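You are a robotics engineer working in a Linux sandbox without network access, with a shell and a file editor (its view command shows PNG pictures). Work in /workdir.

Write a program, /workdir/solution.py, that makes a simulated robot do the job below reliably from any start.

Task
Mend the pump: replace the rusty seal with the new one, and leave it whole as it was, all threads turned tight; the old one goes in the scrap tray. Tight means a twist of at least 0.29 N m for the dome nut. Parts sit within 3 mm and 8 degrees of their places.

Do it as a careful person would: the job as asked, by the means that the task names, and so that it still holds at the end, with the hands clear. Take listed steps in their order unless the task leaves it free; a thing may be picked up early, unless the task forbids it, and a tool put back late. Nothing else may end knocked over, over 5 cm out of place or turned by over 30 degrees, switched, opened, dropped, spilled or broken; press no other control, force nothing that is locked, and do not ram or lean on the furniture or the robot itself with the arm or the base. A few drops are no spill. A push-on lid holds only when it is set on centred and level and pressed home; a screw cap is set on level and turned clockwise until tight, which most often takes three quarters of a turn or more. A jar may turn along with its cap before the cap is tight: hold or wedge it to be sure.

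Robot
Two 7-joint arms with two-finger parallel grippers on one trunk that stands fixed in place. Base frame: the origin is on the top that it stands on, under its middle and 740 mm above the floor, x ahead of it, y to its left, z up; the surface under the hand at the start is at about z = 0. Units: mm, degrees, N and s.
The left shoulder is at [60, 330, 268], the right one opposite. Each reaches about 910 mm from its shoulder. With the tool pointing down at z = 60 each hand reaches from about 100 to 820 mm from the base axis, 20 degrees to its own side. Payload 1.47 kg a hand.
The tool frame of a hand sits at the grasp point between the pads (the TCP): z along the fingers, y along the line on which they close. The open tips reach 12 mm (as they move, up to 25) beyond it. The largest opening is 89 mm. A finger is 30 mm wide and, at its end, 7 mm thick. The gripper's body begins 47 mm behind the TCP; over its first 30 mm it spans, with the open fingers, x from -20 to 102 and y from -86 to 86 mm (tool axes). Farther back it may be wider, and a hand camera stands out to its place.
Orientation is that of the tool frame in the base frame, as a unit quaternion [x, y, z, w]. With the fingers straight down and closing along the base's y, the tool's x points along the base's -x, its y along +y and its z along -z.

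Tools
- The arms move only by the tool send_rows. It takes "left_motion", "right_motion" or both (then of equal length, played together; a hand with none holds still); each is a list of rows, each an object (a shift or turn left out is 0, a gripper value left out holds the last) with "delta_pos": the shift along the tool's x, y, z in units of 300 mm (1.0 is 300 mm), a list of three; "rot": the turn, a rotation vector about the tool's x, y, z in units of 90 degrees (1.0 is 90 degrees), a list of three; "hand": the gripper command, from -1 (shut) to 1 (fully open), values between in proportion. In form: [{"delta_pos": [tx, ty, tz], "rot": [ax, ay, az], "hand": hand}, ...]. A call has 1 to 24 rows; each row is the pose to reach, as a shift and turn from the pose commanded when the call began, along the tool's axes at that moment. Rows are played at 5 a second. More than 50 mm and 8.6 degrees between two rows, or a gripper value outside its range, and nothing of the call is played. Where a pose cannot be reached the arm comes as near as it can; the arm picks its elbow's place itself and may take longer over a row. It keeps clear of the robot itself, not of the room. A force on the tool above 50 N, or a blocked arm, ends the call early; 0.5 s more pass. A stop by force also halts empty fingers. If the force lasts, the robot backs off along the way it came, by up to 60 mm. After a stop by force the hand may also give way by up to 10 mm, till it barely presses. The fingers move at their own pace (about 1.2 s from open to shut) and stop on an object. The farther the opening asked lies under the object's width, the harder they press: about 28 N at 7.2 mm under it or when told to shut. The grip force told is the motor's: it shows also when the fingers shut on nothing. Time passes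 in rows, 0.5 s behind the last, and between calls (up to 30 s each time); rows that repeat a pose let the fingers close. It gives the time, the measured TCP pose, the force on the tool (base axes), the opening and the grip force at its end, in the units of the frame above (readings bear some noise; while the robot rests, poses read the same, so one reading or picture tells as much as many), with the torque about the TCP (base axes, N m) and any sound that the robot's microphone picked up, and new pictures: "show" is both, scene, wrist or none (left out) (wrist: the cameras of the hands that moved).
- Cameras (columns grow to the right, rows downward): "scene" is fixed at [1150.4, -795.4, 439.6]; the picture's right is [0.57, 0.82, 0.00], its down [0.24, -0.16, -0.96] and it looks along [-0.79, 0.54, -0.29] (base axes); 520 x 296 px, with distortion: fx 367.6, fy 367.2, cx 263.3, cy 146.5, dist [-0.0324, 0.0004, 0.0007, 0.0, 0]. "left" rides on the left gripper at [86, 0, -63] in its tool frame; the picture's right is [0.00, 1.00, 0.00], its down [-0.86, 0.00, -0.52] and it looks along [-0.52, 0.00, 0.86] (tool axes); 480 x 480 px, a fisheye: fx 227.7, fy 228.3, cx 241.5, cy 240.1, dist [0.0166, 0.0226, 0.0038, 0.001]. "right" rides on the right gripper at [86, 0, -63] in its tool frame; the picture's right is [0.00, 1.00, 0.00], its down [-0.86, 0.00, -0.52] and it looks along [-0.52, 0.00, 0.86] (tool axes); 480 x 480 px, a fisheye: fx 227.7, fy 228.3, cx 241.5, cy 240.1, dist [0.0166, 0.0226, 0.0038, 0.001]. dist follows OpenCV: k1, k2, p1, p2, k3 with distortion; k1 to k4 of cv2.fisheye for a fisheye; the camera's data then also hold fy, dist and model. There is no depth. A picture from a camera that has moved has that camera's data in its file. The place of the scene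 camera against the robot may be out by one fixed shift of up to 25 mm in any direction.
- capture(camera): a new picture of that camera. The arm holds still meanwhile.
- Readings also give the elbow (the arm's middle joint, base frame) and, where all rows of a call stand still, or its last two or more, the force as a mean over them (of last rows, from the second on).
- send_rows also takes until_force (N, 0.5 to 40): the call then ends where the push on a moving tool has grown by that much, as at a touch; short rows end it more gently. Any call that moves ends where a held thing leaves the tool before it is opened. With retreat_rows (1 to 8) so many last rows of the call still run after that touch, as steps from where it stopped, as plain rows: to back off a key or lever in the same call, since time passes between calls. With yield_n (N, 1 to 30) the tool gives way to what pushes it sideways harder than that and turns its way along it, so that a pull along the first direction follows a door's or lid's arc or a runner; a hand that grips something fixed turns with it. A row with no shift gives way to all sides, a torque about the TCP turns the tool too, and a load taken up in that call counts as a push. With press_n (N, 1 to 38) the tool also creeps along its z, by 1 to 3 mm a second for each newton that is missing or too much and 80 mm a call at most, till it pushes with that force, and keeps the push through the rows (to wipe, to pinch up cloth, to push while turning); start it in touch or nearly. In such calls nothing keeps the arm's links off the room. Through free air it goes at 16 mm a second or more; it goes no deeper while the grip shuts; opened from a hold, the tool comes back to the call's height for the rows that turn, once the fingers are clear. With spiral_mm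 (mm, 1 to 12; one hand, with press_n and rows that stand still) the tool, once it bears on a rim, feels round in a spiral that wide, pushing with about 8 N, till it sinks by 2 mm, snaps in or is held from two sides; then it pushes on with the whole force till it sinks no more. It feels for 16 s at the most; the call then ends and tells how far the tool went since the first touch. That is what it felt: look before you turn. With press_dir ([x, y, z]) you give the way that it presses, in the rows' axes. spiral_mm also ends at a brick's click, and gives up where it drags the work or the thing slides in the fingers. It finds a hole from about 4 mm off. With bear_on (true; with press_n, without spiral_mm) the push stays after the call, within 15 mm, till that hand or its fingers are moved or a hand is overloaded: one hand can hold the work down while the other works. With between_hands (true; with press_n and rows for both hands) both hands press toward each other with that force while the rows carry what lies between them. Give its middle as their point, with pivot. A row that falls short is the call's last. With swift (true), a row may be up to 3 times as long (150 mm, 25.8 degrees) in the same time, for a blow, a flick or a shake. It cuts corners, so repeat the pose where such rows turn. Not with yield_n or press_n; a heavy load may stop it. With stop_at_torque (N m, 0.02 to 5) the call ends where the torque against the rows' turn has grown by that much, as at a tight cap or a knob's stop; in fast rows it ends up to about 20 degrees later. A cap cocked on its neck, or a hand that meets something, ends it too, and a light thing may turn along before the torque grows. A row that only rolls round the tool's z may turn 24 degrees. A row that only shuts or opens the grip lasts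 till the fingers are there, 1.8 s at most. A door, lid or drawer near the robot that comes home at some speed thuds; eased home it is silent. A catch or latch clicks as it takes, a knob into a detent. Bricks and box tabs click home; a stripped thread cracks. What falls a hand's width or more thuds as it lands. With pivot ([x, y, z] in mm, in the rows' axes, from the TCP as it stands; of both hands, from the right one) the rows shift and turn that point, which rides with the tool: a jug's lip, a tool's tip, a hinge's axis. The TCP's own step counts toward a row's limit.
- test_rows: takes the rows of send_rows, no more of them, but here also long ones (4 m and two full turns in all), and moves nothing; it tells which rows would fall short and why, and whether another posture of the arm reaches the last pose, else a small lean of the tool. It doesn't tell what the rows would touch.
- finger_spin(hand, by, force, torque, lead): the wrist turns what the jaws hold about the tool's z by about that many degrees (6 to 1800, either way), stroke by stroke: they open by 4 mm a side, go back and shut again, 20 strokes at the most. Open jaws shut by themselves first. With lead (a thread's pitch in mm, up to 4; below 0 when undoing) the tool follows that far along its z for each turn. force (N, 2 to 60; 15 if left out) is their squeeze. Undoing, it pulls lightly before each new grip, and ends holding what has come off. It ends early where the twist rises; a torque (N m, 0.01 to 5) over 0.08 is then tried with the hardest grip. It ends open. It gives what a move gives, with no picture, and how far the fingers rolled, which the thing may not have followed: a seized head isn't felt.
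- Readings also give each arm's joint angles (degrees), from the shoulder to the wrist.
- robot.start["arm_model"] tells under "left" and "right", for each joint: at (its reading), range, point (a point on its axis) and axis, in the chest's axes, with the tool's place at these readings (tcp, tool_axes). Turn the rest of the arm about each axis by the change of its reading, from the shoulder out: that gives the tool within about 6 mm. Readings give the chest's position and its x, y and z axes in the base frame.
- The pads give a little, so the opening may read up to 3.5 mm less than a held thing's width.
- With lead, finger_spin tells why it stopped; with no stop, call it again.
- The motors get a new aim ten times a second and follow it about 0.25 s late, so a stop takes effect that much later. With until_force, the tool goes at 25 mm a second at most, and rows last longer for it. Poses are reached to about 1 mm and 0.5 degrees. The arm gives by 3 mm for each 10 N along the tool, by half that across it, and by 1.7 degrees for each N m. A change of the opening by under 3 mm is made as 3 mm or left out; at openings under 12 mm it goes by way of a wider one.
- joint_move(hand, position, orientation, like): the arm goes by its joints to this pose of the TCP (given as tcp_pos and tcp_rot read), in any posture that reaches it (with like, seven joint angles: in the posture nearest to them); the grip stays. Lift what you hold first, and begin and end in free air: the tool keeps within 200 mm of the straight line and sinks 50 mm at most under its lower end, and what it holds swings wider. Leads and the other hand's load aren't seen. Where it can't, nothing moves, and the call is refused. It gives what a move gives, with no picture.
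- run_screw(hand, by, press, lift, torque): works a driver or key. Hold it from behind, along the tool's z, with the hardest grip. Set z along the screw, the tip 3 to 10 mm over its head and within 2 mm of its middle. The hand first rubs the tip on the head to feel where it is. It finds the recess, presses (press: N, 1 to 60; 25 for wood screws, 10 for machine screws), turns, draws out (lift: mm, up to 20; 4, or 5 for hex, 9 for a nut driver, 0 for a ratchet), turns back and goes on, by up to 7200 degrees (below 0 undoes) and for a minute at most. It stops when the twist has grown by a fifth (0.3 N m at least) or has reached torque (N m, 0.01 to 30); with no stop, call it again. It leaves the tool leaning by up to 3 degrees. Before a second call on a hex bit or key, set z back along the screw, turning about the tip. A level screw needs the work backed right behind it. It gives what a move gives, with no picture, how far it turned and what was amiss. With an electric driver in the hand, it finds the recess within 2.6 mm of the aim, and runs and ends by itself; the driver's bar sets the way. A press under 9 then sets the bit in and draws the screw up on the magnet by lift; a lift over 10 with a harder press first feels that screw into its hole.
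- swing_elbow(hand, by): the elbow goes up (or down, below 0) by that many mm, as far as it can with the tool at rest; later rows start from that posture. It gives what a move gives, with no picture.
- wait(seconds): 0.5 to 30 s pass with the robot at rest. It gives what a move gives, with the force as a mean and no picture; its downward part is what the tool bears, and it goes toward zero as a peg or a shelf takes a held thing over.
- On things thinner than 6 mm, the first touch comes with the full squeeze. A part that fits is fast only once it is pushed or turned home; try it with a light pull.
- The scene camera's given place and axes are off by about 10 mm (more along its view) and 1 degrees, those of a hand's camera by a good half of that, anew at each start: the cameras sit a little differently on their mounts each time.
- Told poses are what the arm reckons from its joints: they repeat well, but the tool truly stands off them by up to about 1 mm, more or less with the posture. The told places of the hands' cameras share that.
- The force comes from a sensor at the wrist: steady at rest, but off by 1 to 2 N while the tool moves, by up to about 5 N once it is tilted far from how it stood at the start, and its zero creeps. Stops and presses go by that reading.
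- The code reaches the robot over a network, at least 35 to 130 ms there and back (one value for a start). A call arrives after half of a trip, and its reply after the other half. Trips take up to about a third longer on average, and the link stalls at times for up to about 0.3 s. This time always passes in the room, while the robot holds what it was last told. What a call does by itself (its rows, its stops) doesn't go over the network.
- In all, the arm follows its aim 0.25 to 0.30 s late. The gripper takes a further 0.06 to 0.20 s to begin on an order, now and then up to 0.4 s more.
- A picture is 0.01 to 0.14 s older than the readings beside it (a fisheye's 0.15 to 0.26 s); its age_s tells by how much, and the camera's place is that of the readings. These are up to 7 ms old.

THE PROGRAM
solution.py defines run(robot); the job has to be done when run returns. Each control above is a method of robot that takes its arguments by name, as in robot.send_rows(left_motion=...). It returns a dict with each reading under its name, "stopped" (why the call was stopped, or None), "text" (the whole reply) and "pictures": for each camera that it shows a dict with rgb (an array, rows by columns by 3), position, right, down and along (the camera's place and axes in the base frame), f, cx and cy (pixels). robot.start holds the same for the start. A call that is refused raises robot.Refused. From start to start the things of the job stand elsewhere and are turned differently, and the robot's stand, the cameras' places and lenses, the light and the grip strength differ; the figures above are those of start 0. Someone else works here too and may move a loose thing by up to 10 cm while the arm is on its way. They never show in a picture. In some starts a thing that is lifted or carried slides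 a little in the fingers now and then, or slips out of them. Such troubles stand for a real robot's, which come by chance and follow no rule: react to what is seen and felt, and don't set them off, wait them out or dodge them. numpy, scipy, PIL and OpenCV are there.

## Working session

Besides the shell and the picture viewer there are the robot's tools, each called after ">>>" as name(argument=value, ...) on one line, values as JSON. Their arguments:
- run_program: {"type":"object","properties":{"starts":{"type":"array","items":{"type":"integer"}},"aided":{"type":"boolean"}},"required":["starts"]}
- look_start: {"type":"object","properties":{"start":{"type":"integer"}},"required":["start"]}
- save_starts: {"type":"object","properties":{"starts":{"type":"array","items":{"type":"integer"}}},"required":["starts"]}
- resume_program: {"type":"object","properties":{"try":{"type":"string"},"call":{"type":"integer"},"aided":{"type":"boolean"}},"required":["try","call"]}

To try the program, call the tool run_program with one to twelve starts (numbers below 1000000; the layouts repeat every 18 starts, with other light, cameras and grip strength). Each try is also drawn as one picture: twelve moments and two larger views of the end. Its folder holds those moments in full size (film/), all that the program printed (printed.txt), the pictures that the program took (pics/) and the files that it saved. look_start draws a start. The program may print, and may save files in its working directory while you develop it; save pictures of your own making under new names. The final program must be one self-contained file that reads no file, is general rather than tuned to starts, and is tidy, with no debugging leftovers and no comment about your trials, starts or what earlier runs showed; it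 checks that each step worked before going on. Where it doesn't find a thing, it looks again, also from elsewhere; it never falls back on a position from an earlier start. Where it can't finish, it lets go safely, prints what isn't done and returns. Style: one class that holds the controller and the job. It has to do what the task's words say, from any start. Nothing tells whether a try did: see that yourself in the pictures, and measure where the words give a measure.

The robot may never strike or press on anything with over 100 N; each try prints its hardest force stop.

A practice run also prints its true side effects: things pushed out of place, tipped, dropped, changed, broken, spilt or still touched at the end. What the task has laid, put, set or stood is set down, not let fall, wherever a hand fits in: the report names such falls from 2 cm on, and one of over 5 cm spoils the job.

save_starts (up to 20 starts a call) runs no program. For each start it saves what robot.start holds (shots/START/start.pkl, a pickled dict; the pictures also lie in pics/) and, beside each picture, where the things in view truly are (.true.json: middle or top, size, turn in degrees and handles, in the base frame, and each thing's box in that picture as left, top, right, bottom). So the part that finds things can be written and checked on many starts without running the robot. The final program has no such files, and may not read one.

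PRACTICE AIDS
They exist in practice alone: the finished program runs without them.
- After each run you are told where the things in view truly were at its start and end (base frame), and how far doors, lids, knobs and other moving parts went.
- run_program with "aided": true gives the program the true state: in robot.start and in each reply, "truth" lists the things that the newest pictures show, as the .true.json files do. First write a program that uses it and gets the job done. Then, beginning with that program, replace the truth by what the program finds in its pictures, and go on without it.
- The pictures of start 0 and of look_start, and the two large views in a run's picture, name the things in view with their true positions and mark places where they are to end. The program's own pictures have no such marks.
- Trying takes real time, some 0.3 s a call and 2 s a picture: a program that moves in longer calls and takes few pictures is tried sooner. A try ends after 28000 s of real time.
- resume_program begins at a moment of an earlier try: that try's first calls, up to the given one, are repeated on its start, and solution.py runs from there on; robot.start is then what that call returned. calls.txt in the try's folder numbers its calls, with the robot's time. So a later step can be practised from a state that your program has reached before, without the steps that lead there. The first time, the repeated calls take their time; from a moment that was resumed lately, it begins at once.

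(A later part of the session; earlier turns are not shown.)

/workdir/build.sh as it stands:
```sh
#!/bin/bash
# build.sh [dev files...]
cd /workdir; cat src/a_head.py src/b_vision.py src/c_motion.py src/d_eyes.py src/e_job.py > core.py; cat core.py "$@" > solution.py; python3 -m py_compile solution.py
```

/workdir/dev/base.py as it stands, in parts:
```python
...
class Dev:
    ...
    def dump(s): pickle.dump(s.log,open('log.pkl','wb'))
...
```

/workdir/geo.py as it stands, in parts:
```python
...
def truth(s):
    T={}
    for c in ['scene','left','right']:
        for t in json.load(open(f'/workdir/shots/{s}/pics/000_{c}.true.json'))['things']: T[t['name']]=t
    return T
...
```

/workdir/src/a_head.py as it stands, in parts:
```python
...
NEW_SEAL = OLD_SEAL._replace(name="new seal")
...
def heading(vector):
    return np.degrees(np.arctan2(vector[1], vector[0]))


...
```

```bash
cd /workdir && cat src/d_eyes.py
```

```text
    # ---------------------------------------------------------------- looking

    def look_from(self, xy, yaw, z=0.0):
        self.travel(xy, yaw, z, opening=None if self.holding else WIDE_OPEN)
        self.shift(0.0, settle=1)
        picture = self.robot.capture(camera=self.hand)["pictures"][self.hand]
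        return make_view(picture, *self.camera.get(self.hand, ()))

    def look_round_pump(self):
        middle = self.middle_yaw(self.axis)
        return [self.look_from(self.axis, middle + turn, z)
                for turn, z in ((135, 230), (45, 280), (-45, 230), (-135, 280))]

    def look_over_bench(self):
        return [self.look_from(xy, self.easy_yaw(xy), 330) for xy in LOOKOUTS]

    def find_pump(self, views):
        """Roughly where the pump's axis is, or None."""
        points = self.bench + FLANGE_TOP * UP
        scores = [cv2.dilate(flange_score(view, points, CELL), ring(0, 12)) for view in views]
        score = blur(np.sort(scores, axis=0)[-2], 3)
        return points[peak(score)][:2] if score.max() > 0.08 else None

    def pump_height(self, points, axis=None):
        """The height of the whole pump at these points."""
        offset = points[..., :2] - (self.axis if axis is None else axis)
        radius = np.linalg.norm(offset, axis=-1)
        out, side = offset @ direction(self.pump_yaw), abs(offset @ direction(self.pump_yaw + 90))
        return np.select([radius < 11, radius < 29, radius < 56, (out > 0) & (out < 70) & (side < 25),
                          np.maximum(abs(out), side) < 76], [162.0, 142.0, 101.0, 78.0, PLATE_TOP], 0.0)

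    def hidden(self, view, points, axis=None):
        """Whether the pump stands between the camera and these points, which are of one height."""
        return np.any([self.pump_height(toward(view.origin, points, z), axis) > z
                       for z in (45, 77, 100, 124, 141, 160) if z > points[..., 2].max() + 5], axis=0)

    def colours(self, view, points):
        """What the view shows of these points; NaN where they are hidden or seen too flat."""
        colour = sample(view, points)
        colour[self.hidden(view, points) | (distance(points, view.origin) > 1.7 * view.origin[2])] = np.nan
        return colour

    def calibrate(self):
        """Fits the camera's mount and the pump's pose to the flange's holes and the plate's bolts."""
        self.camera.pop(self.hand, None)
        views = self.look_round_pump()
        points = grid(at(self.axis, FLANGE_TOP), 100, 1.0)
        near = distance(points, self.axis) < 35
        middles = [points[peak(np.where(near, flange_score(view, points, 1.0), -np.inf))][:2] for view in views]
        if self.pump_yaw is None:
            self.pump_yaw = self.find_pump_yaw(views, middles)
        marks = []
        for view, middle in zip(views, middles):
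            for corner in range(45, 360, 90):
                for radius, z, size, window in ((HOLE_RADIUS, FLANGE_TOP, -2.5, 4), (BOLT_RADIUS, BOLT_TOP, 5, 10)):
                    point = at(middle + radius * direction(self.pump_yaw + corner), z)
                    pixel, contrast = find_mark(view, point, size, window)
                    if contrast > 0.08 and not self.hidden(view, point, middle):
                        marks.append((view, corner, radius, z, pixel))

        def errors(guess):
            mount, axis, yaw = guess[:6], guess[6:8], guess[8]
            pixels = [project(remount(view, mount), at(axis + radius * direction(yaw + corner), z)) - pixel
                      for view, corner, radius, z, pixel in marks]
            return np.r_[np.ravel(pixels), mount / [20, 20, 20, 2, 2, 2]]

        fit = least_squares(errors, np.r_[np.zeros(6), np.mean(middles, 0), self.pump_yaw],
                            loss="soft_l1", f_scale=0.5)
        if np.sum(np.hypot(*fit.fun[:-6].reshape(-1, 2).T) < 1.2) < 10:
            raise Setback("the pump's bolts and holes are not to be made out")
        if self.first_survey is None:
            self.axis, self.pump_yaw = fit.x[6:8], fit.x[8]
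        views = [remount(view, fit.x[:6]) for view in views]
        self.camera[self.hand] = fit.x[:6], self.white_point(views)
        return [make_view(view.picture, *self.camera[self.hand]) for view in views]

    def find_pump_yaw(self, views, middles):
        """The flange's holes lie on the plate's diagonals, the blue terminal box between two of them."""
        def around(radius, z, angles):
            return np.array([sample(view, np.c_[middle + radius * direction(angles), np.full(len(angles), z)][None])[0]
                             for view, middle in zip(views, middles)])

        grey = np.nan_to_num(around(HOLE_RADIUS, FLANGE_TOP, np.arange(-10, 370)).mean(-1))
        dips = (np.minimum(grey[:, 4:-16], grey[:, 16:-4]) - grey[:, 10:-10]).clip(0, 0.5)
        sides = np.argmax(dips.reshape(-1, 90).sum(0)) + np.arange(45, 360, 90)
        return float(sides[np.argmin(np.nan_to_num(warmth(around(63, 78, sides))).sum(0))] % 360)

    def white_point(self, views):
        """From the pump's white disc, trimmed so that the bench has its usual hue."""
        def typical(inner, outer, z):
            points = grid(at(self.axis, z), outer, CELL)
            within = ring(inner, outer) > 0
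            return median_seen(np.vstack([self.colours(view, points)[within] for view in views]))

        white = typical(34, 42, 100)
        white -= white.mean()
        red, green, blue = np.exp(typical(110, 160, 0) - white)
        return white + [0, np.log(green / (blue + WOOD_HUE * (red - blue))), 0]

    def get_bearings(self):
        """Finds the pump, calibrates the right camera on it and maps the bench."""
        self.axis = self.find_pump([make_view(self.robot.start["pictures"][hand]) for hand in SHOULDER])
        self.use("right")
        if self.axis is None or self.pump_yaw is not None:
            self.axis = self.pump_yaw = None
            self.axis = self.find_pump(self.look_over_bench() + [self.look_from(WORKSPACE[:2], self.yaw)])
        if self.axis is None:
            raise Setback("the pump is not in sight")
        views = self.calibrate() + self.look_over_bench()
        self.map_bench(views)
        seal = self.spot(NEW_SEAL, views)
        if seal is not None:
            self.lies_at[NEW_SEAL] = seal[:2]
            self.relief[(distance(self.bench, seal) < 38) & (self.relief == CLUTTER_TOP)] = 0
        self.first_survey = views

    def map_bench(self, views):
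        """Sorts the bench into bare wood, the spares board, the tray, the leaflet and other clutter."""
        layers = np.array([self.colours(view, self.bench) for view in views])
        colour, warm = mean_seen(layers), np.fmax.reduce(warmth(layers))
        light = colour[..., 1] - np.median(colour[warm > 0.4][:, 1])
        # what stands off the bench looks different from each side
        detail = [grey - blur(np.nan_to_num(grey), 5) / np.maximum(blur(np.isfinite(grey), 5), 0.01)
                  for grey in layers[..., 1]]
        raised = blur(np.nan_to_num(np.fmax.reduce(detail) - np.fmin.reduce(detail)), 2) > 0.35
        wood = (warm > 0.24) & (abs(hue(colour) - WOOD_HUE) < 0.15) & (light + warm > 0.1)
        clutter = without_slivers(~without_slivers(wood, 6) | raised, 6)
        white = closed(without_slivers((warm < 0.2) & (light > -0.3), 10), 60)
        pump = self.pump_height(self.bench)
        relief = np.maximum(CLUTTER_TOP * clutter, np.minimum(2 * depth_inside(white), 270))
        relief[depth_inside(pump == 0) < 8] = 0
        board, self.tray = self.find_board(views), self.find_tray(views)
        if board is not None:
            relief[self.beyond(board) < 0] = BOARD_TOP
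        if self.tray is not None:
            relief[self.beyond(self.tray) < -14] = TRAY_FLOOR
        for post, radius in ((np.zeros(2), 50), (SHOULDER["left"], 85), (SHOULDER["right"], 85)):
            relief[distance(self.bench, post) < radius] = 300
        self.relief = np.float32(np.where(pump > 0, pump, relief))

    def beyond(self, box):
        """How far each place on the bench lies outside a box."""
        offset = self.bench[..., :2] - box.middle
        return np.maximum(*(abs(offset @ direction(box.yaw + 90 * k)) - box.size[k] / 2 for k in (0, 1)))

    def find_box(self, mask, least, most):
        """The rectangle round the largest patch of the mask, if its area is as expected."""
        _, labels, stats, _ = cv2.connectedComponentsWithStats(np.uint8(mask))
        areas = stats[1:, cv2.CC_STAT_AREA] * CELL ** 2
        if not len(areas) or not least < areas.max() < most:
            return None
        middle, size, yaw = cv2.minAreaRect(np.float32(self.bench[labels == 1 + areas.argmax()][:, :2]))
        return Box(np.array(middle), size, yaw)

    def find_board(self, views):
        colour = mean_seen([self.colours(view, self.bench + BOARD_TOP * UP) for view in views])
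        pale = (warmth(colour) > 0.15) & (warmth(colour) < 0.55) & (hue(colour) > WOOD_HUE + 0.035)
        pale &= colour[..., 1] > np.median(colour[warmth(colour) > 0.35][:, 1])
        return self.find_box(without_slivers(blur(pale, 1.5) > 0.5, 14), 12000, 36000)

    def find_tray(self, views):
        colour = median_seen([self.colours(view, self.bench + TRAY_RIM * UP) for view in views])
        red = (warmth(colour) > 0.4) & (hue(colour) < 0.25)
        return self.find_box(closed(without_slivers(red, 4), 20), 6000, 26000)

    def spot(self, part, views, near=None, before=None):
        """The middle of the best blob of the part's colour and size, or None.

        With before, views from the same poses, only what has changed since then counts."""
        radius = part.outline[0][0]
        area = self.bench if near is None else grid(at(near, 0), 170, CELL)
        best, found = 0.22, None
        for level in (0, PLATE_TOP, FLANGE_TOP + 3) if before else (0, PLATE_TOP):
            points = area + (level + part.height / 2) * UP
            total, count = 0.0, 0.0
            for view, earlier in zip(views, before or views):
                colour = self.colours(view, points)
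                like = likeness(part, colour)
                if before:
                    like = like * changed(colour, self.colours(earlier, points))
                share = mean_over(np.isfinite(like), ring(0, 0.9 * radius))
                like = np.nan_to_num(like)
                inside = mean_over(like, ring(0, 0.9 * radius)) / np.maximum(share, 0.5)
                beside = cv2.dilate(blur(like, 2), ring(radius + 16, radius + 19))
                total, count = total + (share > 0.5) * (inside - beside), count + (share > 0.5)
            ground = self.pump_height(points)
            possible = ground > 90 if level > 90 else (ground < 90) & (self.height_at(points) < 100)
            score = blur(np.where(possible, total / (count + 0.7), 0), 1)
            if score.max() > best:
                best, found = score.max(), points[peak(score)]
        return found

    def fit_pose(self, part, views, centre):
        """Fits the part's silhouettes, standing and lying; returns its middle and its own up."""
        points = grid(centre, part.width / 2 + 25, 0.5)
        gains = []
        for view in views:
            like = likeness(part, self.colours(view, points))
            ground = median_seen(like[distance(points, centre) > part.width / 2 + 15])
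            gains.append(np.nan_to_num(like - (0.8 + min(0.4, np.nan_to_num(ground))) / 2))

        def misfit(shift, up):
            return -sum(np.sum(gain * shadow(part, centre + shift, up, view.origin, points))
                        for view, gain in zip(views, gains))

        fits = []
        for up in (UP, *(at(direction(angle), 0) for angle in range(0, 360, 15))):
            fit = minimize(misfit, np.zeros(3), args=(up,), method="Nelder-Mead",
                           options={"initial_simplex": np.r_[np.zeros((1, 3)), 3 * np.eye(3)], "xatol": 0.3, "fatol": 3})
            fits.append((fit.fun, centre + fit.x, up))
        return min(fits, key=lambda fit: fit[0])[1:]

    def close_up(self, part, xy):
        """Looks at a place from two sides, with the arm that suits it."""
        self.use("right" if distance(xy, SHOULDER["right"]) > 315 else "left")
        if self.hand not in self.camera:
            self.calibrate()
        yaw, _ = self.best_grasp(part, at(xy, self.height_at(xy) + part.height / 2), spread=100)
        return [self.look_from(xy, yaw + turn) for turn in (-45, 45)]

    def locate(self, part):
        """The part's middle, and its own up where that is to be seen (else None)."""
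        xy = self.lies_at.get(part)
        for _ in range(2 if xy is not None else 0):
            views = self.close_up(part, xy)
            centre = self.spot(part, views, near=xy)
            if centre is None:
                break
            xy, aimed = centre[:2], distance(centre, xy) < 30
            if aimed:
                self.lies_at[part] = xy
                return self.fit_pose(part, views, centre)
        self.use("right")
        views = self.look_round_pump() + self.look_over_bench()
        rough = self.spot(part, views, before=self.first_survey)
        rough = self.spot(part, views) if rough is None else rough
        if rough is None:
            raise Setback(f"the {part.name} is not in sight")
        self.lies_at[part] = rough[:2]
        views = self.close_up(part, rough[:2])
        centre = self.spot(part, views, near=rough[:2])
        if centre is None or distance(centre, rough) > 15:
            return rough, None
        return self.fit_pose(part, views, centre)

    # ---------------------------------------------------------------- planning

    def height_at(self, points, layer=None):
        layer = self.relief if layer is None else layer
        cells = np.clip(np.rint((points[..., :2] - self.bench[0, 0, :2]) / CELL).astype(int), 0, len(layer) - 1)
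        return layer[cells[..., 0], cells[..., 1]]

    def surroundings(self, part):
        """The relief with the other loose parts on it."""
        relief = self.relief.copy()
        for other, xy in self.lies_at.items():
            if other is not part:
                relief[(distance(self.bench, xy) < other.width / 2 + 8) & (relief < CLUTTER_TOP)] = CLUTTER_TOP
        return relief

    def room(self, part):
        """For each place: how much more room there is than the hand needs to turn about the part."""
        relief = self.surroundings(part)
        level = depth_inside(relief == 0) + depth_inside(relief == BOARD_TOP)
        return np.minimum(level - part.opening / 2 - 12, depth_inside(relief < 60) - 135)

    def free_spot(self, part):
        reach = distance(self.bench, SHOULDER[self.hand])
        handy = (reach < 740) & (distance(self.bench, SHOULDER["right"]) > 330) & (self.relief == 0)
        score = np.minimum(self.room(part), 35) - 0.03 * distance(self.bench, self.axis)
        return self.bench[peak(np.where(handy, score, -np.inf))][:2]

    def best_grasp(self, part, centre, yaws=None, leans=(0.0, -8.0, -15.0, -25.0), spread=150):
        """The yaw and lean that keep the hand clearest of its surroundings."""
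        relief = blur(cv2.dilate(self.surroundings(part), ring(0, 4)), 2)
        shape = hand_shape(part)
        if yaws is None:
            yaws = self.middle_yaw(centre) + np.arange(-spread, spread + 1, 10)

        def cost(pose):
            yaw, lean = pose
            tip = at(centre, centre[2] - part.height / 2 + 2 + FINGER_HALF * abs(np.sin(np.radians(lean))))
            points = tip + shape @ tool_axes(yaw, lean).T
            overlap = np.maximum(self.height_at(points, relief) - points[:, 2], 0).sum()
            tried = sum(distance(xy, centre) < 15 and abs(wrap(yaw - failed, 180)) < 25 for xy, failed in self.misses)
            return overlap + 60 * tried + 0.5 * abs(lean) + 0.02 * abs(yaw - self.easy_yaw(centre))

        return min(((yaw, lean) for yaw in yaws for lean in leans), key=cost)
```

```bash
cd /workdir && cat src/e_job.py
```

```text
    # ---------------------------------------------------------------- loose parts

    def grip(self, part, squarely=True):
        width = self.jaws(0)
        if not (part.width - 3 if squarely else 13) < width < part.width + (3.7 if squarely else 6):
            self.jaws(part.opening)
            raise Setback(f"the jaws shut to {width:.0f} mm, not on the {part.name}")
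        self.holding = part

    def reach_for(self, part, centre, yaw, lean=0.0, squarely=True):
        """Lowers the open fingers beside a loose part and shuts them just above what it stands on."""
        along = tool_axes(yaw, lean)[:, 2]
        corner = FINGER_HALF * abs(np.sin(np.radians(lean)))
        bottom = centre[2] - part.height / 2
        goal = centre + along * ((bottom + corner + 1 - centre[2]) / along[2] - tip_reach(part.width))
        growth = -along[2] * (tip_reach(part.width) - tip_reach(part.opening))
        above = goal + 12 * UP
        entry = above + along * max(self.safe_height(centre) - above[2], 40) / along[2]
        self.misses.append((centre[:2], yaw))
        if not self.travel(entry[:2], yaw, entry[2], part.opening):
            raise Setback(f"the arm does not reach the {part.name}")
        self.jaws(part.opening)
        if lean:
            self.move(entry, lean=lean)
        if self.move(above, speed=40, until_force=8):
            self.move(above, speed=20, until_force=5)
        self.touch(max(goal[2] - growth - 16, goal[2] - growth - bottom - 4))
        level = self.pos[2] + growth + 0.9
        if level - goal[2] > part.outline[1][1] - 4:
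            raise Setback(f"the fingers came down on something at the {part.name}")
        self.home_in(at(goal, level))
        self.grip(part, squarely)
        self.upright_lean = lean
        self.misses.pop()

    def set_down(self, xy, yaw, floor=0.0):
        """Stands what is held at xy, feeling for the floor, and lets go of it."""
        part, lean = self.holding, self.upright_lean
        tip = at(xy, floor + FINGER_HALF * abs(np.sin(np.radians(lean))))
        goal = tip - tool_axes(yaw, lean)[:, 2] * tip_reach(self.width)
        self.travel(goal[:2], yaw)
        if lean:
            self.move(lean=lean)
        self.move(goal + 28 * UP, speed=60)
        if not self.touch(goal[2] - 8):
            raise Setback(f"found nothing to set the {part.name} on")
        self.shift(0.7 * UP)
        self.jaws(max(self.width + 14, part.width + 8))
        self.lies_at[part] = xy
        self.shift(35 * UP, speed=60)

    def park(self):
        part = self.holding
        xy = self.free_spot(part)
        self.set_down(xy, self.best_grasp(part, at(xy, part.height / 2), leans=[self.upright_lean], spread=100)[0])

    def pick_up(self, part, centre, up):
        """Takes a part however it lies; one that lies free on its side, so that it is set down upright."""
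        lying = up is not None and up[2] < 0.5
        if not lying or self.height_at(centre, self.room(part)) < 0:
            self.reach_for(part, centre, *self.best_grasp(part, centre), squarely=False)
            return
        middle = self.middle_yaw(centre)
        turn = wrap(heading(up) + 180 - middle, 360 if part is NUT else 180)
        if abs(turn) > 140:
            self.reach_for(part, centre, middle + wrap(turn + 180), squarely=False)
            self.set_down(centre[:2], middle + 120)
            raise Setback(f"the {part.name} lay the wrong way round")
        self.reach_for(part, centre + up * (FINGER_HALF - part.height / 2), middle + turn, squarely=False)
        self.upright_lean = RIGHTING_LEAN

    def stand_ready(self, part):
        """Sees to it that the part stands upright where the right hand has room; returns its middle."""
        for _ in range(5):
            centre, up = self.locate(part)
            if up is not None and up[2] > 0.5 and self.hand == "right" and self.height_at(centre, self.room(part)) > 0:
                return at(centre, self.height_at(centre) + part.height / 2)
            self.pick_up(part, centre, up)
            self.park()
        raise Setback(f"could not stand the {part.name} in a clear place")

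    def take(self, part):
        """Ends with the part in the right hand, centred by grips from several sides."""
        centre = self.stand_ready(part)
        yaw = self.easy_yaw(centre)
        first, *others = (60, -60, 0) if part is NUT else (45, -45)
        self.reach_for(part, centre, yaw + first)
        grasp = self.pos
        for turn in others:
            self.jaws(part.width + 12)
            self.move(yaw=yaw + turn, turn=15)
            self.home_in(grasp)
            self.grip(part)

    # ---------------------------------------------------------------- at the shaft

    def over_pump(self, opening=None, yaw=None):
        self.use("right")
        if not self.travel(self.axis, self.easy_yaw(self.axis) if yaw is None else yaw, opening=opening):
            raise Setback("the arm does not reach the pump")

    def feel_height(self, part, press=0.0):
        """How far the part's top stands above its right height; far below 0 if it is not there.

        It is felt with a fingertip on each side of the stud, the nut with the fingers shut."""
        gap = 0.0 if part is NUT else 17.0
        self.over_pump(gap)
        self.jaws(gap)
        self.home_in(at(self.axis, 195))
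        right = part.seat + part.height + tip_reach(gap)
        if self.touch(right - 7) and press:
            self.push(press)
        proud = self.pos[2] - right
        self.relax()
        self.move(at(self.axis, 200), speed=60)
        return proud

    def close_on_shaft(self, part, proud=0.0):
        """Grips a part on the shaft by two of its flats."""
        self.over_pump(part.opening, self.easy_yaw(self.axis, self.pump_yaw + 90, part.facet))
        self.jaws(part.opening)
        level = part.seat + proud + part.bite + tip_reach(part.width)
        self.home_in(at(self.axis, 195))
        if self.touch(level, force=6):
            raise Setback(f"the fingers met something above the {part.name}")
        self.home_in(at(self.axis, level))
        self.grip(part)
        self.upright_lean = 0.0
        self.relax()
        self.find_flats(part)

    def regrip(self, part, yaw):
        level = self.pos[2]
        self.jaws(part.width + 11)
        self.move(at(self.axis, level), yaw)
        self.grip(part)
        self.relax()

    def find_flats(self, part):
        """Turns the grip till the jaws lie on two flats, going by their opening."""
        way, corners = 1, part.width / np.cos(np.radians(part.facet / 2))
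        for _ in range(5):
            width = self.width
            if width < part.width + 0.45:
                return
            off = part.facet / 2 - np.degrees(np.arccos(min((width + 0.1) / corners, 1.0)))
            self.regrip(part, self.yaw + way * off)
            if self.width > width - 0.2:
                way = -way

    def feel_axis(self):
        """Each grip on the nut draws the hand onto a line through the shaft; they cross on its axis."""
        yaw, lines, offsets = self.yaw, [], []
        for turn in (60, -60, 0):
            self.regrip(NUT, yaw + turn)
            lines.append(direction(yaw + turn + 90))
            offsets.append(lines[-1] @ self.pos[:2])
        self.axis = np.linalg.lstsq(lines, offsets, rcond=None)[0]

    def wring(self, way):
        """Turns the gripped nut a little (way 1: undoing); returns the twists that it met."""
        twists = []
        for _ in range(8):
            self.give(yaw=self.yaw + 2 * way)
            twists.append(-way * self.twist)
        return twists

    def spin(self, by, **options):
        self.now = self.robot.finger_spin(hand=self.hand, by=by, force=30, lead=np.sign(by) * PITCH, **options)
        self.resync()
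        self.holding = NUT if abs(self.width - NUT.width) < 3 else None
        if not self.now["stopped"]:
            self.home_in(at(self.axis, self.pos[2]))
            return False
        return True

    def unscrew(self, proud):
        self.close_on_shaft(NUT, proud)
        self.feel_axis()
        for _ in range(5):
            if self.wring(1)[-1] < 0.17 and self.width < NUT.width + 0.8:
                break
            self.regrip(NUT, self.yaw - 16)
            self.find_flats(NUT)
        else:
            raise Setback("the dome nut will not come loose")
        if not any(self.spin(-720) for _ in range(5)) or "come off" not in self.now["text"] or not self.holding:
            raise Setback("the dome nut did not come off in the fingers")

    def draw_off(self, part, proud):
        """Pulls a pressed-on part straight up off the shaft."""
        self.close_on_shaft(part, proud)
        clear = self.pos[2] + KEY_TOP - part.seat - proud + 3
        for _ in range(70):
            pull = -self.reading("force")[2]
            if self.pos[2] > clear and pull < 5:
                break
            if pull > 41:
                raise Setback(f"the {part.name} sits too fast")
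            self.give(1.5 if pull < 30 else 1.0)
        self.move(at(self.pos, 200), speed=30)

    def thread_on(self, part, yaw=None):
        """Lowers a held ring over the stud, feeling round for it if it lands on top."""
        self.over_pump(yaw=yaw)
        hang = tip_reach(part.width) + 0.9
        for offset in [(0, 0), *(r * direction(a) for r in (1.3, 2.6) for a in (0, 180, 60, 240, 120, 300))]:
            self.home_in(at(self.axis + offset, STUD_TOP + hang + 9))
            self.touch(KEY_TOP + hang - 4)
            if self.pos[2] - hang < STUD_TOP - 3:
                return hang
        raise Setback(f"the {part.name} does not go over the stud")

    def seek_key(self, last_yaw):
        """Turns the impeller under a light push till its flats take hold of the shaft's."""
        while self.yaw < last_yaw:
            self.give(np.clip(0.35 * (self.reading("force")[2] - 5.5), -1.5, 1.5), self.yaw + 2.5)
            if self.twist < -0.25:
                self.give(yaw=self.yaw - 3.5 + 1.7 * self.twist)
                return
        raise Setback("the impeller did not find its key")

    def start_thread(self):
        """Sets the held nut on the stud and turns it till a light pull shows that it has caught."""
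        self.over_pump(yaw=self.easy_yaw(self.axis) + 90)
        self.home_in(at(self.axis, 190))
        self.touch(168)
        self.give(-1.0)
        for _ in range(6):
            self.move(yaw=self.yaw - 30, turn=15)
            self.give(np.clip(0.35 * (self.reading("force")[2] - 4), -1.5, 1.5))
        self.relax()
        pull = max(-self.give(1.0)[2] for _ in range(3))
        self.relax()
        if pull < 3:
            raise Setback("the nut did not catch the thread")

    def release_on_shaft(self):
        part = self.holding
        self.relax()
        self.jaws(part.opening)
        self.lies_at.pop(part, None)
        self.move(at(self.axis, 200), speed=60)

    # ---------------------------------------------------------------- the job

    def take_off(self, part):
        """Ends with the part off the shaft, and the rusty seal in the tray."""
        proud = self.feel_height(part)
        if proud > -4:
            if part is NUT:
                self.unscrew(proud)
            else:
                self.draw_off(part, proud)
        elif part is OLD_SEAL:
            self.stand_ready(part)
            self.take(part)
        else:
            self.stand_ready(part)
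            return
        if part is OLD_SEAL:
            self.scrap()
        else:
            self.park()
        if self.feel_height(part) > -4:
            raise Setback(f"the {part.name} is still on the shaft")

    def look_at_tray(self):
        """Returns two views of the tray, which is sought over the whole bench if it has gone."""
        for _ in range(2):
            if self.tray is not None:
                xy, yaw = self.tray.middle, self.easy_yaw(self.tray.middle)
                views = [self.look_from(xy + 30 * direction(yaw + turn), yaw + turn, 170) for turn in (-30, 30)]
                self.tray = self.find_tray(views)
                if self.tray is not None:
                    return views
            self.tray = self.find_tray(self.look_over_bench())
        raise Setback("the scrap tray is not in sight")

    def scrap(self):
        self.look_at_tray()
        xy, _, sides = self.tray
        self.set_down(xy, self.easy_yaw(xy, sides, 90), TRAY_FLOOR)
        views = self.look_at_tray()
        seal = self.spot(OLD_SEAL, views, near=xy)
        if seal is None or self.height_at(seal, self.beyond(self.tray)) > -12:
            raise Setback("the rusty seal is not in the tray")

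    def press_on(self, part):
        """Fits the new seal or the impeller; what the grip cannot push home, the fingertips do."""
        if self.feel_height(part) < -4:
            self.take(part)
            first = self.easy_yaw(self.axis) - (90 if part is IMPELLER else 0)
            hang = self.thread_on(part, first)
            if part is IMPELLER:
                self.seek_key(first + 200)
            self.push(28, lowest=part.seat + hang + 0.3)
            self.release_on_shaft()
        for press in (25, 28, 30):
            proud = self.feel_height(part, press)
            if abs(proud) < 1.1:
                return
        if proud > 0:
            self.draw_off(part, proud)
        raise Setback(f"the {part.name} stood {proud:.1f} mm off its seat")

    def screw_on(self, part):
        proud = self.feel_height(part)
        if proud < -4:
            self.take(part)
            self.start_thread()
        else:
            self.close_on_shaft(part, proud)
        if not any(self.spin(720, torque=0.4) for _ in range(5)):
            raise Setback("the nut did not come to a stop")
        self.jaws(part.opening)
        proud = self.feel_height(part)
        if proud > 1.5:
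            self.unscrew(proud)
        if abs(proud) > 1.5:
            raise Setback(f"the nut stood {proud:.1f} mm off its seat")
        self.close_on_shaft(part)
        twist = max(self.wring(-1))
        self.release_on_shaft()
        if twist < TIGHT:
            raise Setback(f"the nut holds only {twist:.2f} N m")

    def let_go(self):
        """Frees the hand after a setback: what is loose is parked, what is fast stays where it is."""
        self.resync()
        if self.holding:
            if distance(self.pos, self.axis) < 10 and self.pos[2] < 195:
                self.relax()
                if self.move(at(self.pos, 200), speed=10, until_force=6):
                    self.release_on_shaft()
            if self.holding:
                self.park()
        elif self.width > 5 and self.reading("gripper_force") > 15:
            self.jaws(self.width + 12)
        self.travel(self.pos[:2])

    def persist(self, step, *parts):
        """Tries a step several times; True once it has worked."""
        for attempt in range(8):
            try:
                if attempt:
                    self.let_go()
                step(*parts)
                return True
            except (Setback, self.robot.Refused) as trouble:
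                print(f"Setback: {trouble}")
        return False

    def run(self):
        steps = [("find the pump", self.get_bearings),
                 ("take off the dome nut", self.take_off, NUT),
                 ("take off the impeller", self.take_off, IMPELLER),
                 ("scrap the rusty seal", self.take_off, OLD_SEAL),
                 ("fit the new seal", self.press_on, NEW_SEAL),
                 ("fit the impeller", self.press_on, IMPELLER),
                 ("screw the dome nut tight", self.screw_on, NUT)]
        while steps and self.persist(*steps[0][1:]):
            steps.pop(0)
        if not self.persist(self.let_go):
            self.jaws(WIDE_OPEN)
        self.persist(self.rest)
        print("Not done: " + ", ".join(step[0] for step in steps) if steps else "The pump is mended.")


def run(robot):
    PumpRepair(robot).run()
```

```bash
cd /workdir && cat dev/aid1.py; cat tr.sh; cat dev/tr.py; ls; ls runs
```

```text
    def init_eyes(self): pass
import pickle
np.set_printoptions(precision=1,suppress=True,linewidth=200)
class Spy:
    def __init__(s,robot): s.r=robot; s.start=robot.start; s.Refused=robot.Refused; s.pics=[]; s.truth={}; s.n=0; s.tag=''; s.trace=open('trace.txt','w'); s.note('start',{},robot.start)
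    def note(s,name,kw,o):
        for t in o.get('truth') or []: s.truth[t['name'] if 'centre' in t else t['name']+' top']=t
        if o.get('pictures'): s.pics.append(dict(n=s.n,tag=s.tag,pictures=o['pictures'],truth=o.get('truth'),now=s.__dict__.get('now')))
        if 't' in o:
            s.now={k:v for k,v in o.items() if k not in('pictures','truth','text')}
            h='left' if 'left_motion' in kw else 'right'
            x=[l for l in o['text'].split('\n') if not l.startswith(('left','right','chest','t:','stops so','hardest')) and 'changed by as much' not in l]
            yaw=heading(Rotation.from_quat(o[h+'_tcp_rot']).as_matrix()[:,1])-90
            e=o[h+'_elbow']
            print(s.n,o['t'],name[:6],h[0],o[h+'_tcp_pos'],'y%.0f'%(yaw%360),'F',o[h+'_force'],'Tz',o[h+'_ft_torque'][2],'w',o[h+'_gripper_width'],'e%.0f'%((e[0]+e[1])*.707),'U' if o['stopped'] else '',*x,file=s.trace)
            if x and name!='start': print('   !',s.n,*[l[:110] for l in x])
    def __getattr__(s,name):
        def f(**kw):
            o=getattr(s.r,name)(**kw); s.n+=1; s.note(name,kw,o); return o
        return f
class Aided(PumpRepair):
    def T(s,name): return s.robot.truth[name]
    def shot(s,tag): s.robot.tag=tag; s.robot.capture(camera=s.hand)
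    def say(s,*a): print(s.robot.n,'t%.0f'%s.now['t'],*a); print('#',*a,file=s.robot.trace)
    def calibrate(s):
        y=s.easy_yaw(s.axis)
        for dy,z in((-90,225),(0,290),(90,225)):
            s.travel(s.axis,y+dy,z,opening=89); s.shift(0.,settle=1); s.shot('calib')
    def locate(s,part):
        for k in range(3):
            xy=np.array(s.T(part.name)['centre'][:2])
            s.use('right' if np.linalg.norm(xy-SHOULDER['right'])>315 else 'left')
            if s.hand=='left' and not s.left_done: s.left_done=True; s.calibrate()
            y=s.easy_yaw(xy)
            for dy in(-50,50):
                s.travel(xy+[3,-4],y+dy,opening=89); s.shift(0.,settle=1); s.shot('close '+part.name)
            t=s.T(part.name); c=np.array(t['centre'])
            s.say('locate',part.name,c,t['yaw'],t['tilt'])
            if np.linalg.norm(c[:2]-xy)<5: break
            s.say('MOVED')
        if t['tilt']>50 or c[2]<0 or c[2]>40: raise Failure('lying')
        up=np.array([np.sin(np.radians(t['tilt'])),0,np.cos(np.radians(t['tilt']))])
        return c,up
    def boxdist(s,P,name):
        t=s.robot.truth.get(name)
        if t is None: return np.full(P.shape[:-1],999.)
        d=P-np.array(t['centre'][:2]); u=abs(d@direction(t['yaw']))-t['size'][0]/2; v=abs(d@direction(t['yaw']+90))-t['size'][1]/2
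        return np.hypot(np.maximum(u,0),np.maximum(v,0))+np.minimum(np.maximum(u,v),0)
    def room(s,part,P,board=False):
        d=np.minimum.reduce([abs(s.boxdist(P,'spares board')) if board else s.boxdist(P,'spares board'),s.boxdist(P,'scrap tray'),s.boxdist(P,'pump spanner'),s.boxdist(P,'coolant pump'),s.boxdist(P,'leaflet')-60,
            np.linalg.norm(P-s.axis,axis=-1)-125,330-(P[...,0]+P[...,1])*.707,840-(P[...,0]-P[...,1])*.707+90])
        for p in(NUT,IMPELLER,NEW_SEAL):
            t=s.robot.truth.get(p.name)
            if p is not part and t and t['centre'][2]<60: d=np.minimum(d,np.linalg.norm(P-np.array(t['centre'][:2]),axis=-1)-p.width/2-15)
        return d
    def roomy(s,part,xy): return s.room(part,xy,True)>part.opening/2+8
    def free_spot(s,part):
        P=np.stack(np.meshgrid(np.arange(100,800,5.),np.arange(-700,300,5.)),-1)
        r=np.linalg.norm(P-SHOULDER[s.hand],axis=-1); r2=np.linalg.norm(P-SHOULDER['right'],axis=-1)
        sc=np.minimum(s.room(part,P)-part.opening/2,40)-.03*np.linalg.norm(P-s.axis,axis=-1)-999*((r2<325)|(r2>700)|(r>760)|(r<300))
        i=np.unravel_index(sc.argmax(),sc.shape); s.say('spot',part.name,P[i],s.room(part,P[i])); return P[i]
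    def best_grasp(s,part,xy,up=UP):
        best=None; y0=s.easy_yaw(xy); onb=s.boxdist(xy,'spares board')<0
        for dy in range(-90,100,10):
            y=y0+dy; X,Y=-direction(y),direction(y+90)
            F=np.array([xy+a*X+b*Y for a in(-15,0,15) for b in(-part.opening/2-9,-part.width/2,part.width/2,part.opening/2+9)])
            B=np.array([xy+a*X+b*Y for a in(-45,0,50,102) for b in(-86,-40,0,40,86)])
            sc=min(20,20 if onb else s.boxdist(F,'spares board').min(),s.boxdist(F,'coolant pump').min())+3*min(20,np.linalg.norm(B-s.axis,axis=-1).min()-70)-.02*abs(dy)
            if best is None or sc>best[0]: best=(sc,y)
        return xy,best[1]
    def find_tray(s):
        t=s.T('scrap tray top'); xy=np.array(t['top'][:2]); s.travel(xy,s.easy_yaw(xy,t['yaw'],90),150); s.shift(0.,settle=1); s.shot('tray')
        return np.array(s.T('scrap tray top')['top'][:2]),s.yaw
    def wring(s,way):
        t=super().wring(way); s.say('wring',way,np.round(t,2).tolist(),s.width); return t
    def push(s,*a,**k):
        super().push(*a,**k); s.say('pushed',s.pos,s.reading('force'))
    def seek_key(s,y):
        super().seek_key(y); s.shot('key'); s.say('key',s.T('impeller')['yaw'],s.pos,s.twist)
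    def stack_top(s,press=0.):
        t=super().stack_top(press); s.say('top %.1f'%t); s.shot('pump'); return t
    def over_pump(s,*a,**k):
        super().over_pump(*a,**k)
        if s.holding: s.shot('held'); t=s.T(s.holding.name); s.say('held',t['centre'],t['tilt'],s.pos)
    def overview(s,tag):
        s.use('right')
        for xy,y in(((380,-90),135),((500,-400),135)):
            s.travel(np.array(xy,float),y,300,opening=89); s.shift(0.,settle=1); s.shot('over '+tag)
    def job(s):
        s.left_done=False
        s.axis=np.array(s.T('coolant pump')['centre'][:2])+[.5,-.5]; s.pump_yaw=135
        s.hand='left'; s.use('right'); s.calibrate(); s.overview('ref')
        def old(): s.draw_off(OLD_SEAL); s.scrap_seal()
        def imp(): s.draw_off(IMPELLER); s.park(IMPELLER)
        for name,step in(('nut',s.unscrew_nut),('top',s.stack_top),('imp',imp),('top',s.stack_top),('old',old),('top',s.stack_top),('over',lambda:s.overview('mid')),('seal',s.fit_seal),('impeller',s.fit_impeller),('nut on',s.screw_on_nut)):
            for k in range(3):
                try: s.say('STEP',name); step(); break
                except Setback as e:
                    s.say('SETBACK',e); s.shot('setback'); 
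                    s.jaws(min(89,s.width+25)); s.overview('lost')
                    for p in(NUT,IMPELLER,OLD_SEAL,NEW_SEAL): t=s.T(p.name); s.say('   ',p.name,t['centre'],t['yaw'],t['tilt'])
                    if name in('nut','imp') and s.T({'nut':'dome nut','imp':'impeller'}[name])['centre'][2]<60: break
                    if name=='old' and s.T('rusty seal')['centre'][2]<60:
                        try: s.locate(OLD_SEAL)
                        except Failure: pass
                        break
            else: raise Failure(name)
            if name=='nut': s.say('axis',s.axis)
        s.close_on_shaft(NUT,s.easy_yaw(s.axis,s.yaw,60)); s.find_flats(); s.wring(1); s.relax(); s.jaws(40); s.move(at(s.axis,220)); s.shot('end')
def run(robot):
    spy=Spy(robot); a=Aided(spy)
    try: a.job()
    except (Failure,Setback) as e: print('FAILED',e)
    finally: pickle.dump(spy.pics,open('pics.pkl','wb')); spy.trace.close()
#!/bin/bash
# tr.sh run from to
awk -v a=$2 -v b=$3 '$1+0>=a && $1+0<=b' runs/$1/trace.txt | sed 's/send_r //' | cut -c1-${4:-110}
import re,sys,glob
def load(r):
    out=[]
    for l in open(r+'/trace.txt'):
        if l.startswith('#'): out.append(l[2:].strip()); continue
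        m=re.match(r'(\d+) ([\d.]+) \S+ (\w) \[(.*?)\] y(\d+) F \[(.*?)\] Tz (\S+) w (\S+)',l)
        if m: out.append(dict(n=int(m[1]),p=eval(m[4]),y=int(m[5]),F=eval(m[6]),T=float(m[7]),w=float(m[8])))
    return out
if __name__=='__main__':
  for r in sorted(glob.glob('runs/01[56]_*')):
    L=load(r); step=None; rows={}
    k=0
    for x in L:
        if isinstance(x,str):
            if x.startswith('STEP'): k+=1; step=(k,x[5:])
        elif step and step[1] in('imp','old') and x['F'][2]<-4.5: rows.setdefault(step,[]).append(x)
    for s,v in rows.items(): print(r[5:],s[1],'y',v[0]['y'],'w',v[0]['w'],' '.join('%.0f:%.0f'%(x['p'][2],-x['F'][2]) for x in v))
__pycache__
build.sh
core.py
dev
geo.py
mont.py
old
ov0a.png
ov0b.png
ov1a.png
ov1b.png
ov2a.png
ov2b.png
pics
runs
shots
solution.py
src
start0
tmp.png
tr.sh
002_start0
003_start0
004_start0
005_start0
006_start0
007_start0
008_start0
009_start0
010_start0
011_start0
012_start1
013_start0
014_start0
015_start2
015_start4
016_start0
016_start1
016_start10
016_start12
016_start3
016_start5
016_start6
016_start7
017_start0
```

```bash
cd /workdir && cat > dev/log.py <<'EOF'


import pickle, traceback, time
np.set_printoptions(precision=1,suppress=True,linewidth=200)
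class Spy:
    def __init__(s,robot): s.r=robot; s.start=robot.start; s.Refused=robot.Refused; s.pics=[]; s.truth={}; s.n=0; s.tag=''; s.trace=open('trace.txt','w'); s.emin=999; s.note('start',{},robot.start)
    def note(s,name,kw,o):
        for t in o.get('truth') or []: s.truth[t['name'] if 'centre' in t else t['name']+' top']=t
        if o.get('pictures'): s.pics.append(dict(n=s.n,tag=s.tag,pictures=o['pictures'],truth=o.get('truth'),now=s.__dict__.get('now')))
        if 't' in o:
            s.now={k:v for k,v in o.items() if k not in('pictures','truth','text')}
            h='left' if 'left_motion' in kw else 'right'
            x=[l for l in o['text'].split('\n') if not l.startswith(('left','right','chest','t:','stops so','hardest')) and 'changed by as much' not in l]
            R=Rotation.from_quat(o[h+'_tcp_rot']).as_matrix()
            yaw=heading(R[:,1])-90
            e=o[h+'_elbow']; s.emin=min(s.emin,(e[0]+e[1])*.707)
            print(s.n,o['t'],name[:6],h[0],o[h+'_tcp_pos'],'y%.0f'%(yaw%360),'F',o[h+'_force'],'Tz',o[h+'_ft_torque'][2],'w',o[h+'_gripper_width'],'e%.0f'%((e[0]+e[1])*.707),'l%.0f'%np.degrees(np.arcsin(np.clip(R[2,0],-1,1))),'U' if o['stopped'] else '',*x,file=s.trace)
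            if x and name not in('start','finger_spin'): print('   !',s.n,*[l[:110] for l in x])
    def __getattr__(s,name):
        def f(**kw):
            o=getattr(s.r,name)(**kw); s.n+=1; s.note(name,kw,o); return o
        return f
class Logged(PumpRepair):
    def T(s,name):
        t=s.robot.truth.get(name)
        return (t['centre'],t['yaw'],t['tilt']) if t else ''
    def say(s,*a,loud=True):
        if loud: print(s.robot.n,'t%.0f'%s.now['t'],*a)
        print('#',*a,file=s.robot.trace)
    def persist(s,step,*parts):
        s.say('STEP',step.__name__,*[p.name for p in parts]); s.robot.tag=step.__name__
        return super().persist(step,*parts)
    def get_bearings(s):
        super().get_bearings(); s.say('axis',s.axis,'yaw %.1f'%s.pump_yaw,s.T('coolant pump'),'seal',s.lies_at.get(NEW_SEAL),'tray',s.tray and s.tray.middle)
    def locate(s,part):
        s.robot.tag='locate '+part.name
        c,up=super().locate(part); s.say('locate',part.name,s.hand,c,up,s.T(part.name)); return c,up
    def feel_height(s,part,press=0.):
        p=super().feel_height(part,press); s.say('proud',part.name,'%.1f'%p,press,loud=p>-6); return p
    def wring(s,way):
        t=super().wring(way); s.say('wring',way,np.round(t,2).tolist(),s.width); return t
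    def feel_axis(s):
        super().feel_axis(); s.say('axis',s.axis)
    def set_down(s,xy,yaw,floor=0.):
        s.say('set_down',s.holding.name,xy,'%.0f'%yaw,s.upright_lean); super().set_down(xy,yaw,floor)
    def reach_for(s,part,centre,yaw,lean=0.,squarely=True):
        s.say('reach',part.name,centre,'%.0f'%yaw,lean,loud=not squarely); super().reach_for(part,centre,yaw,lean,squarely); s.say('w',s.width,s.pos,loud=not squarely)
    def main(s): s.run()
def run(robot):
    spy=Spy(robot); a=globals().get('Scenario',Logged)(spy)
    try: a.main()
    except Exception: traceback.print_exc(); print(traceback.format_exc())
    finally:
        print('elbow min %.0f'%spy.emin,'t',spy.now['t'],'calls',spy.n,'cpu %.0f'%time.process_time())
        with open('pics.pkl','wb') as f: pickle.dump(spy.pics,f)
        spy.trace.close()
EOF
./build.sh dev/log.py; nproc
```

```text
2
```

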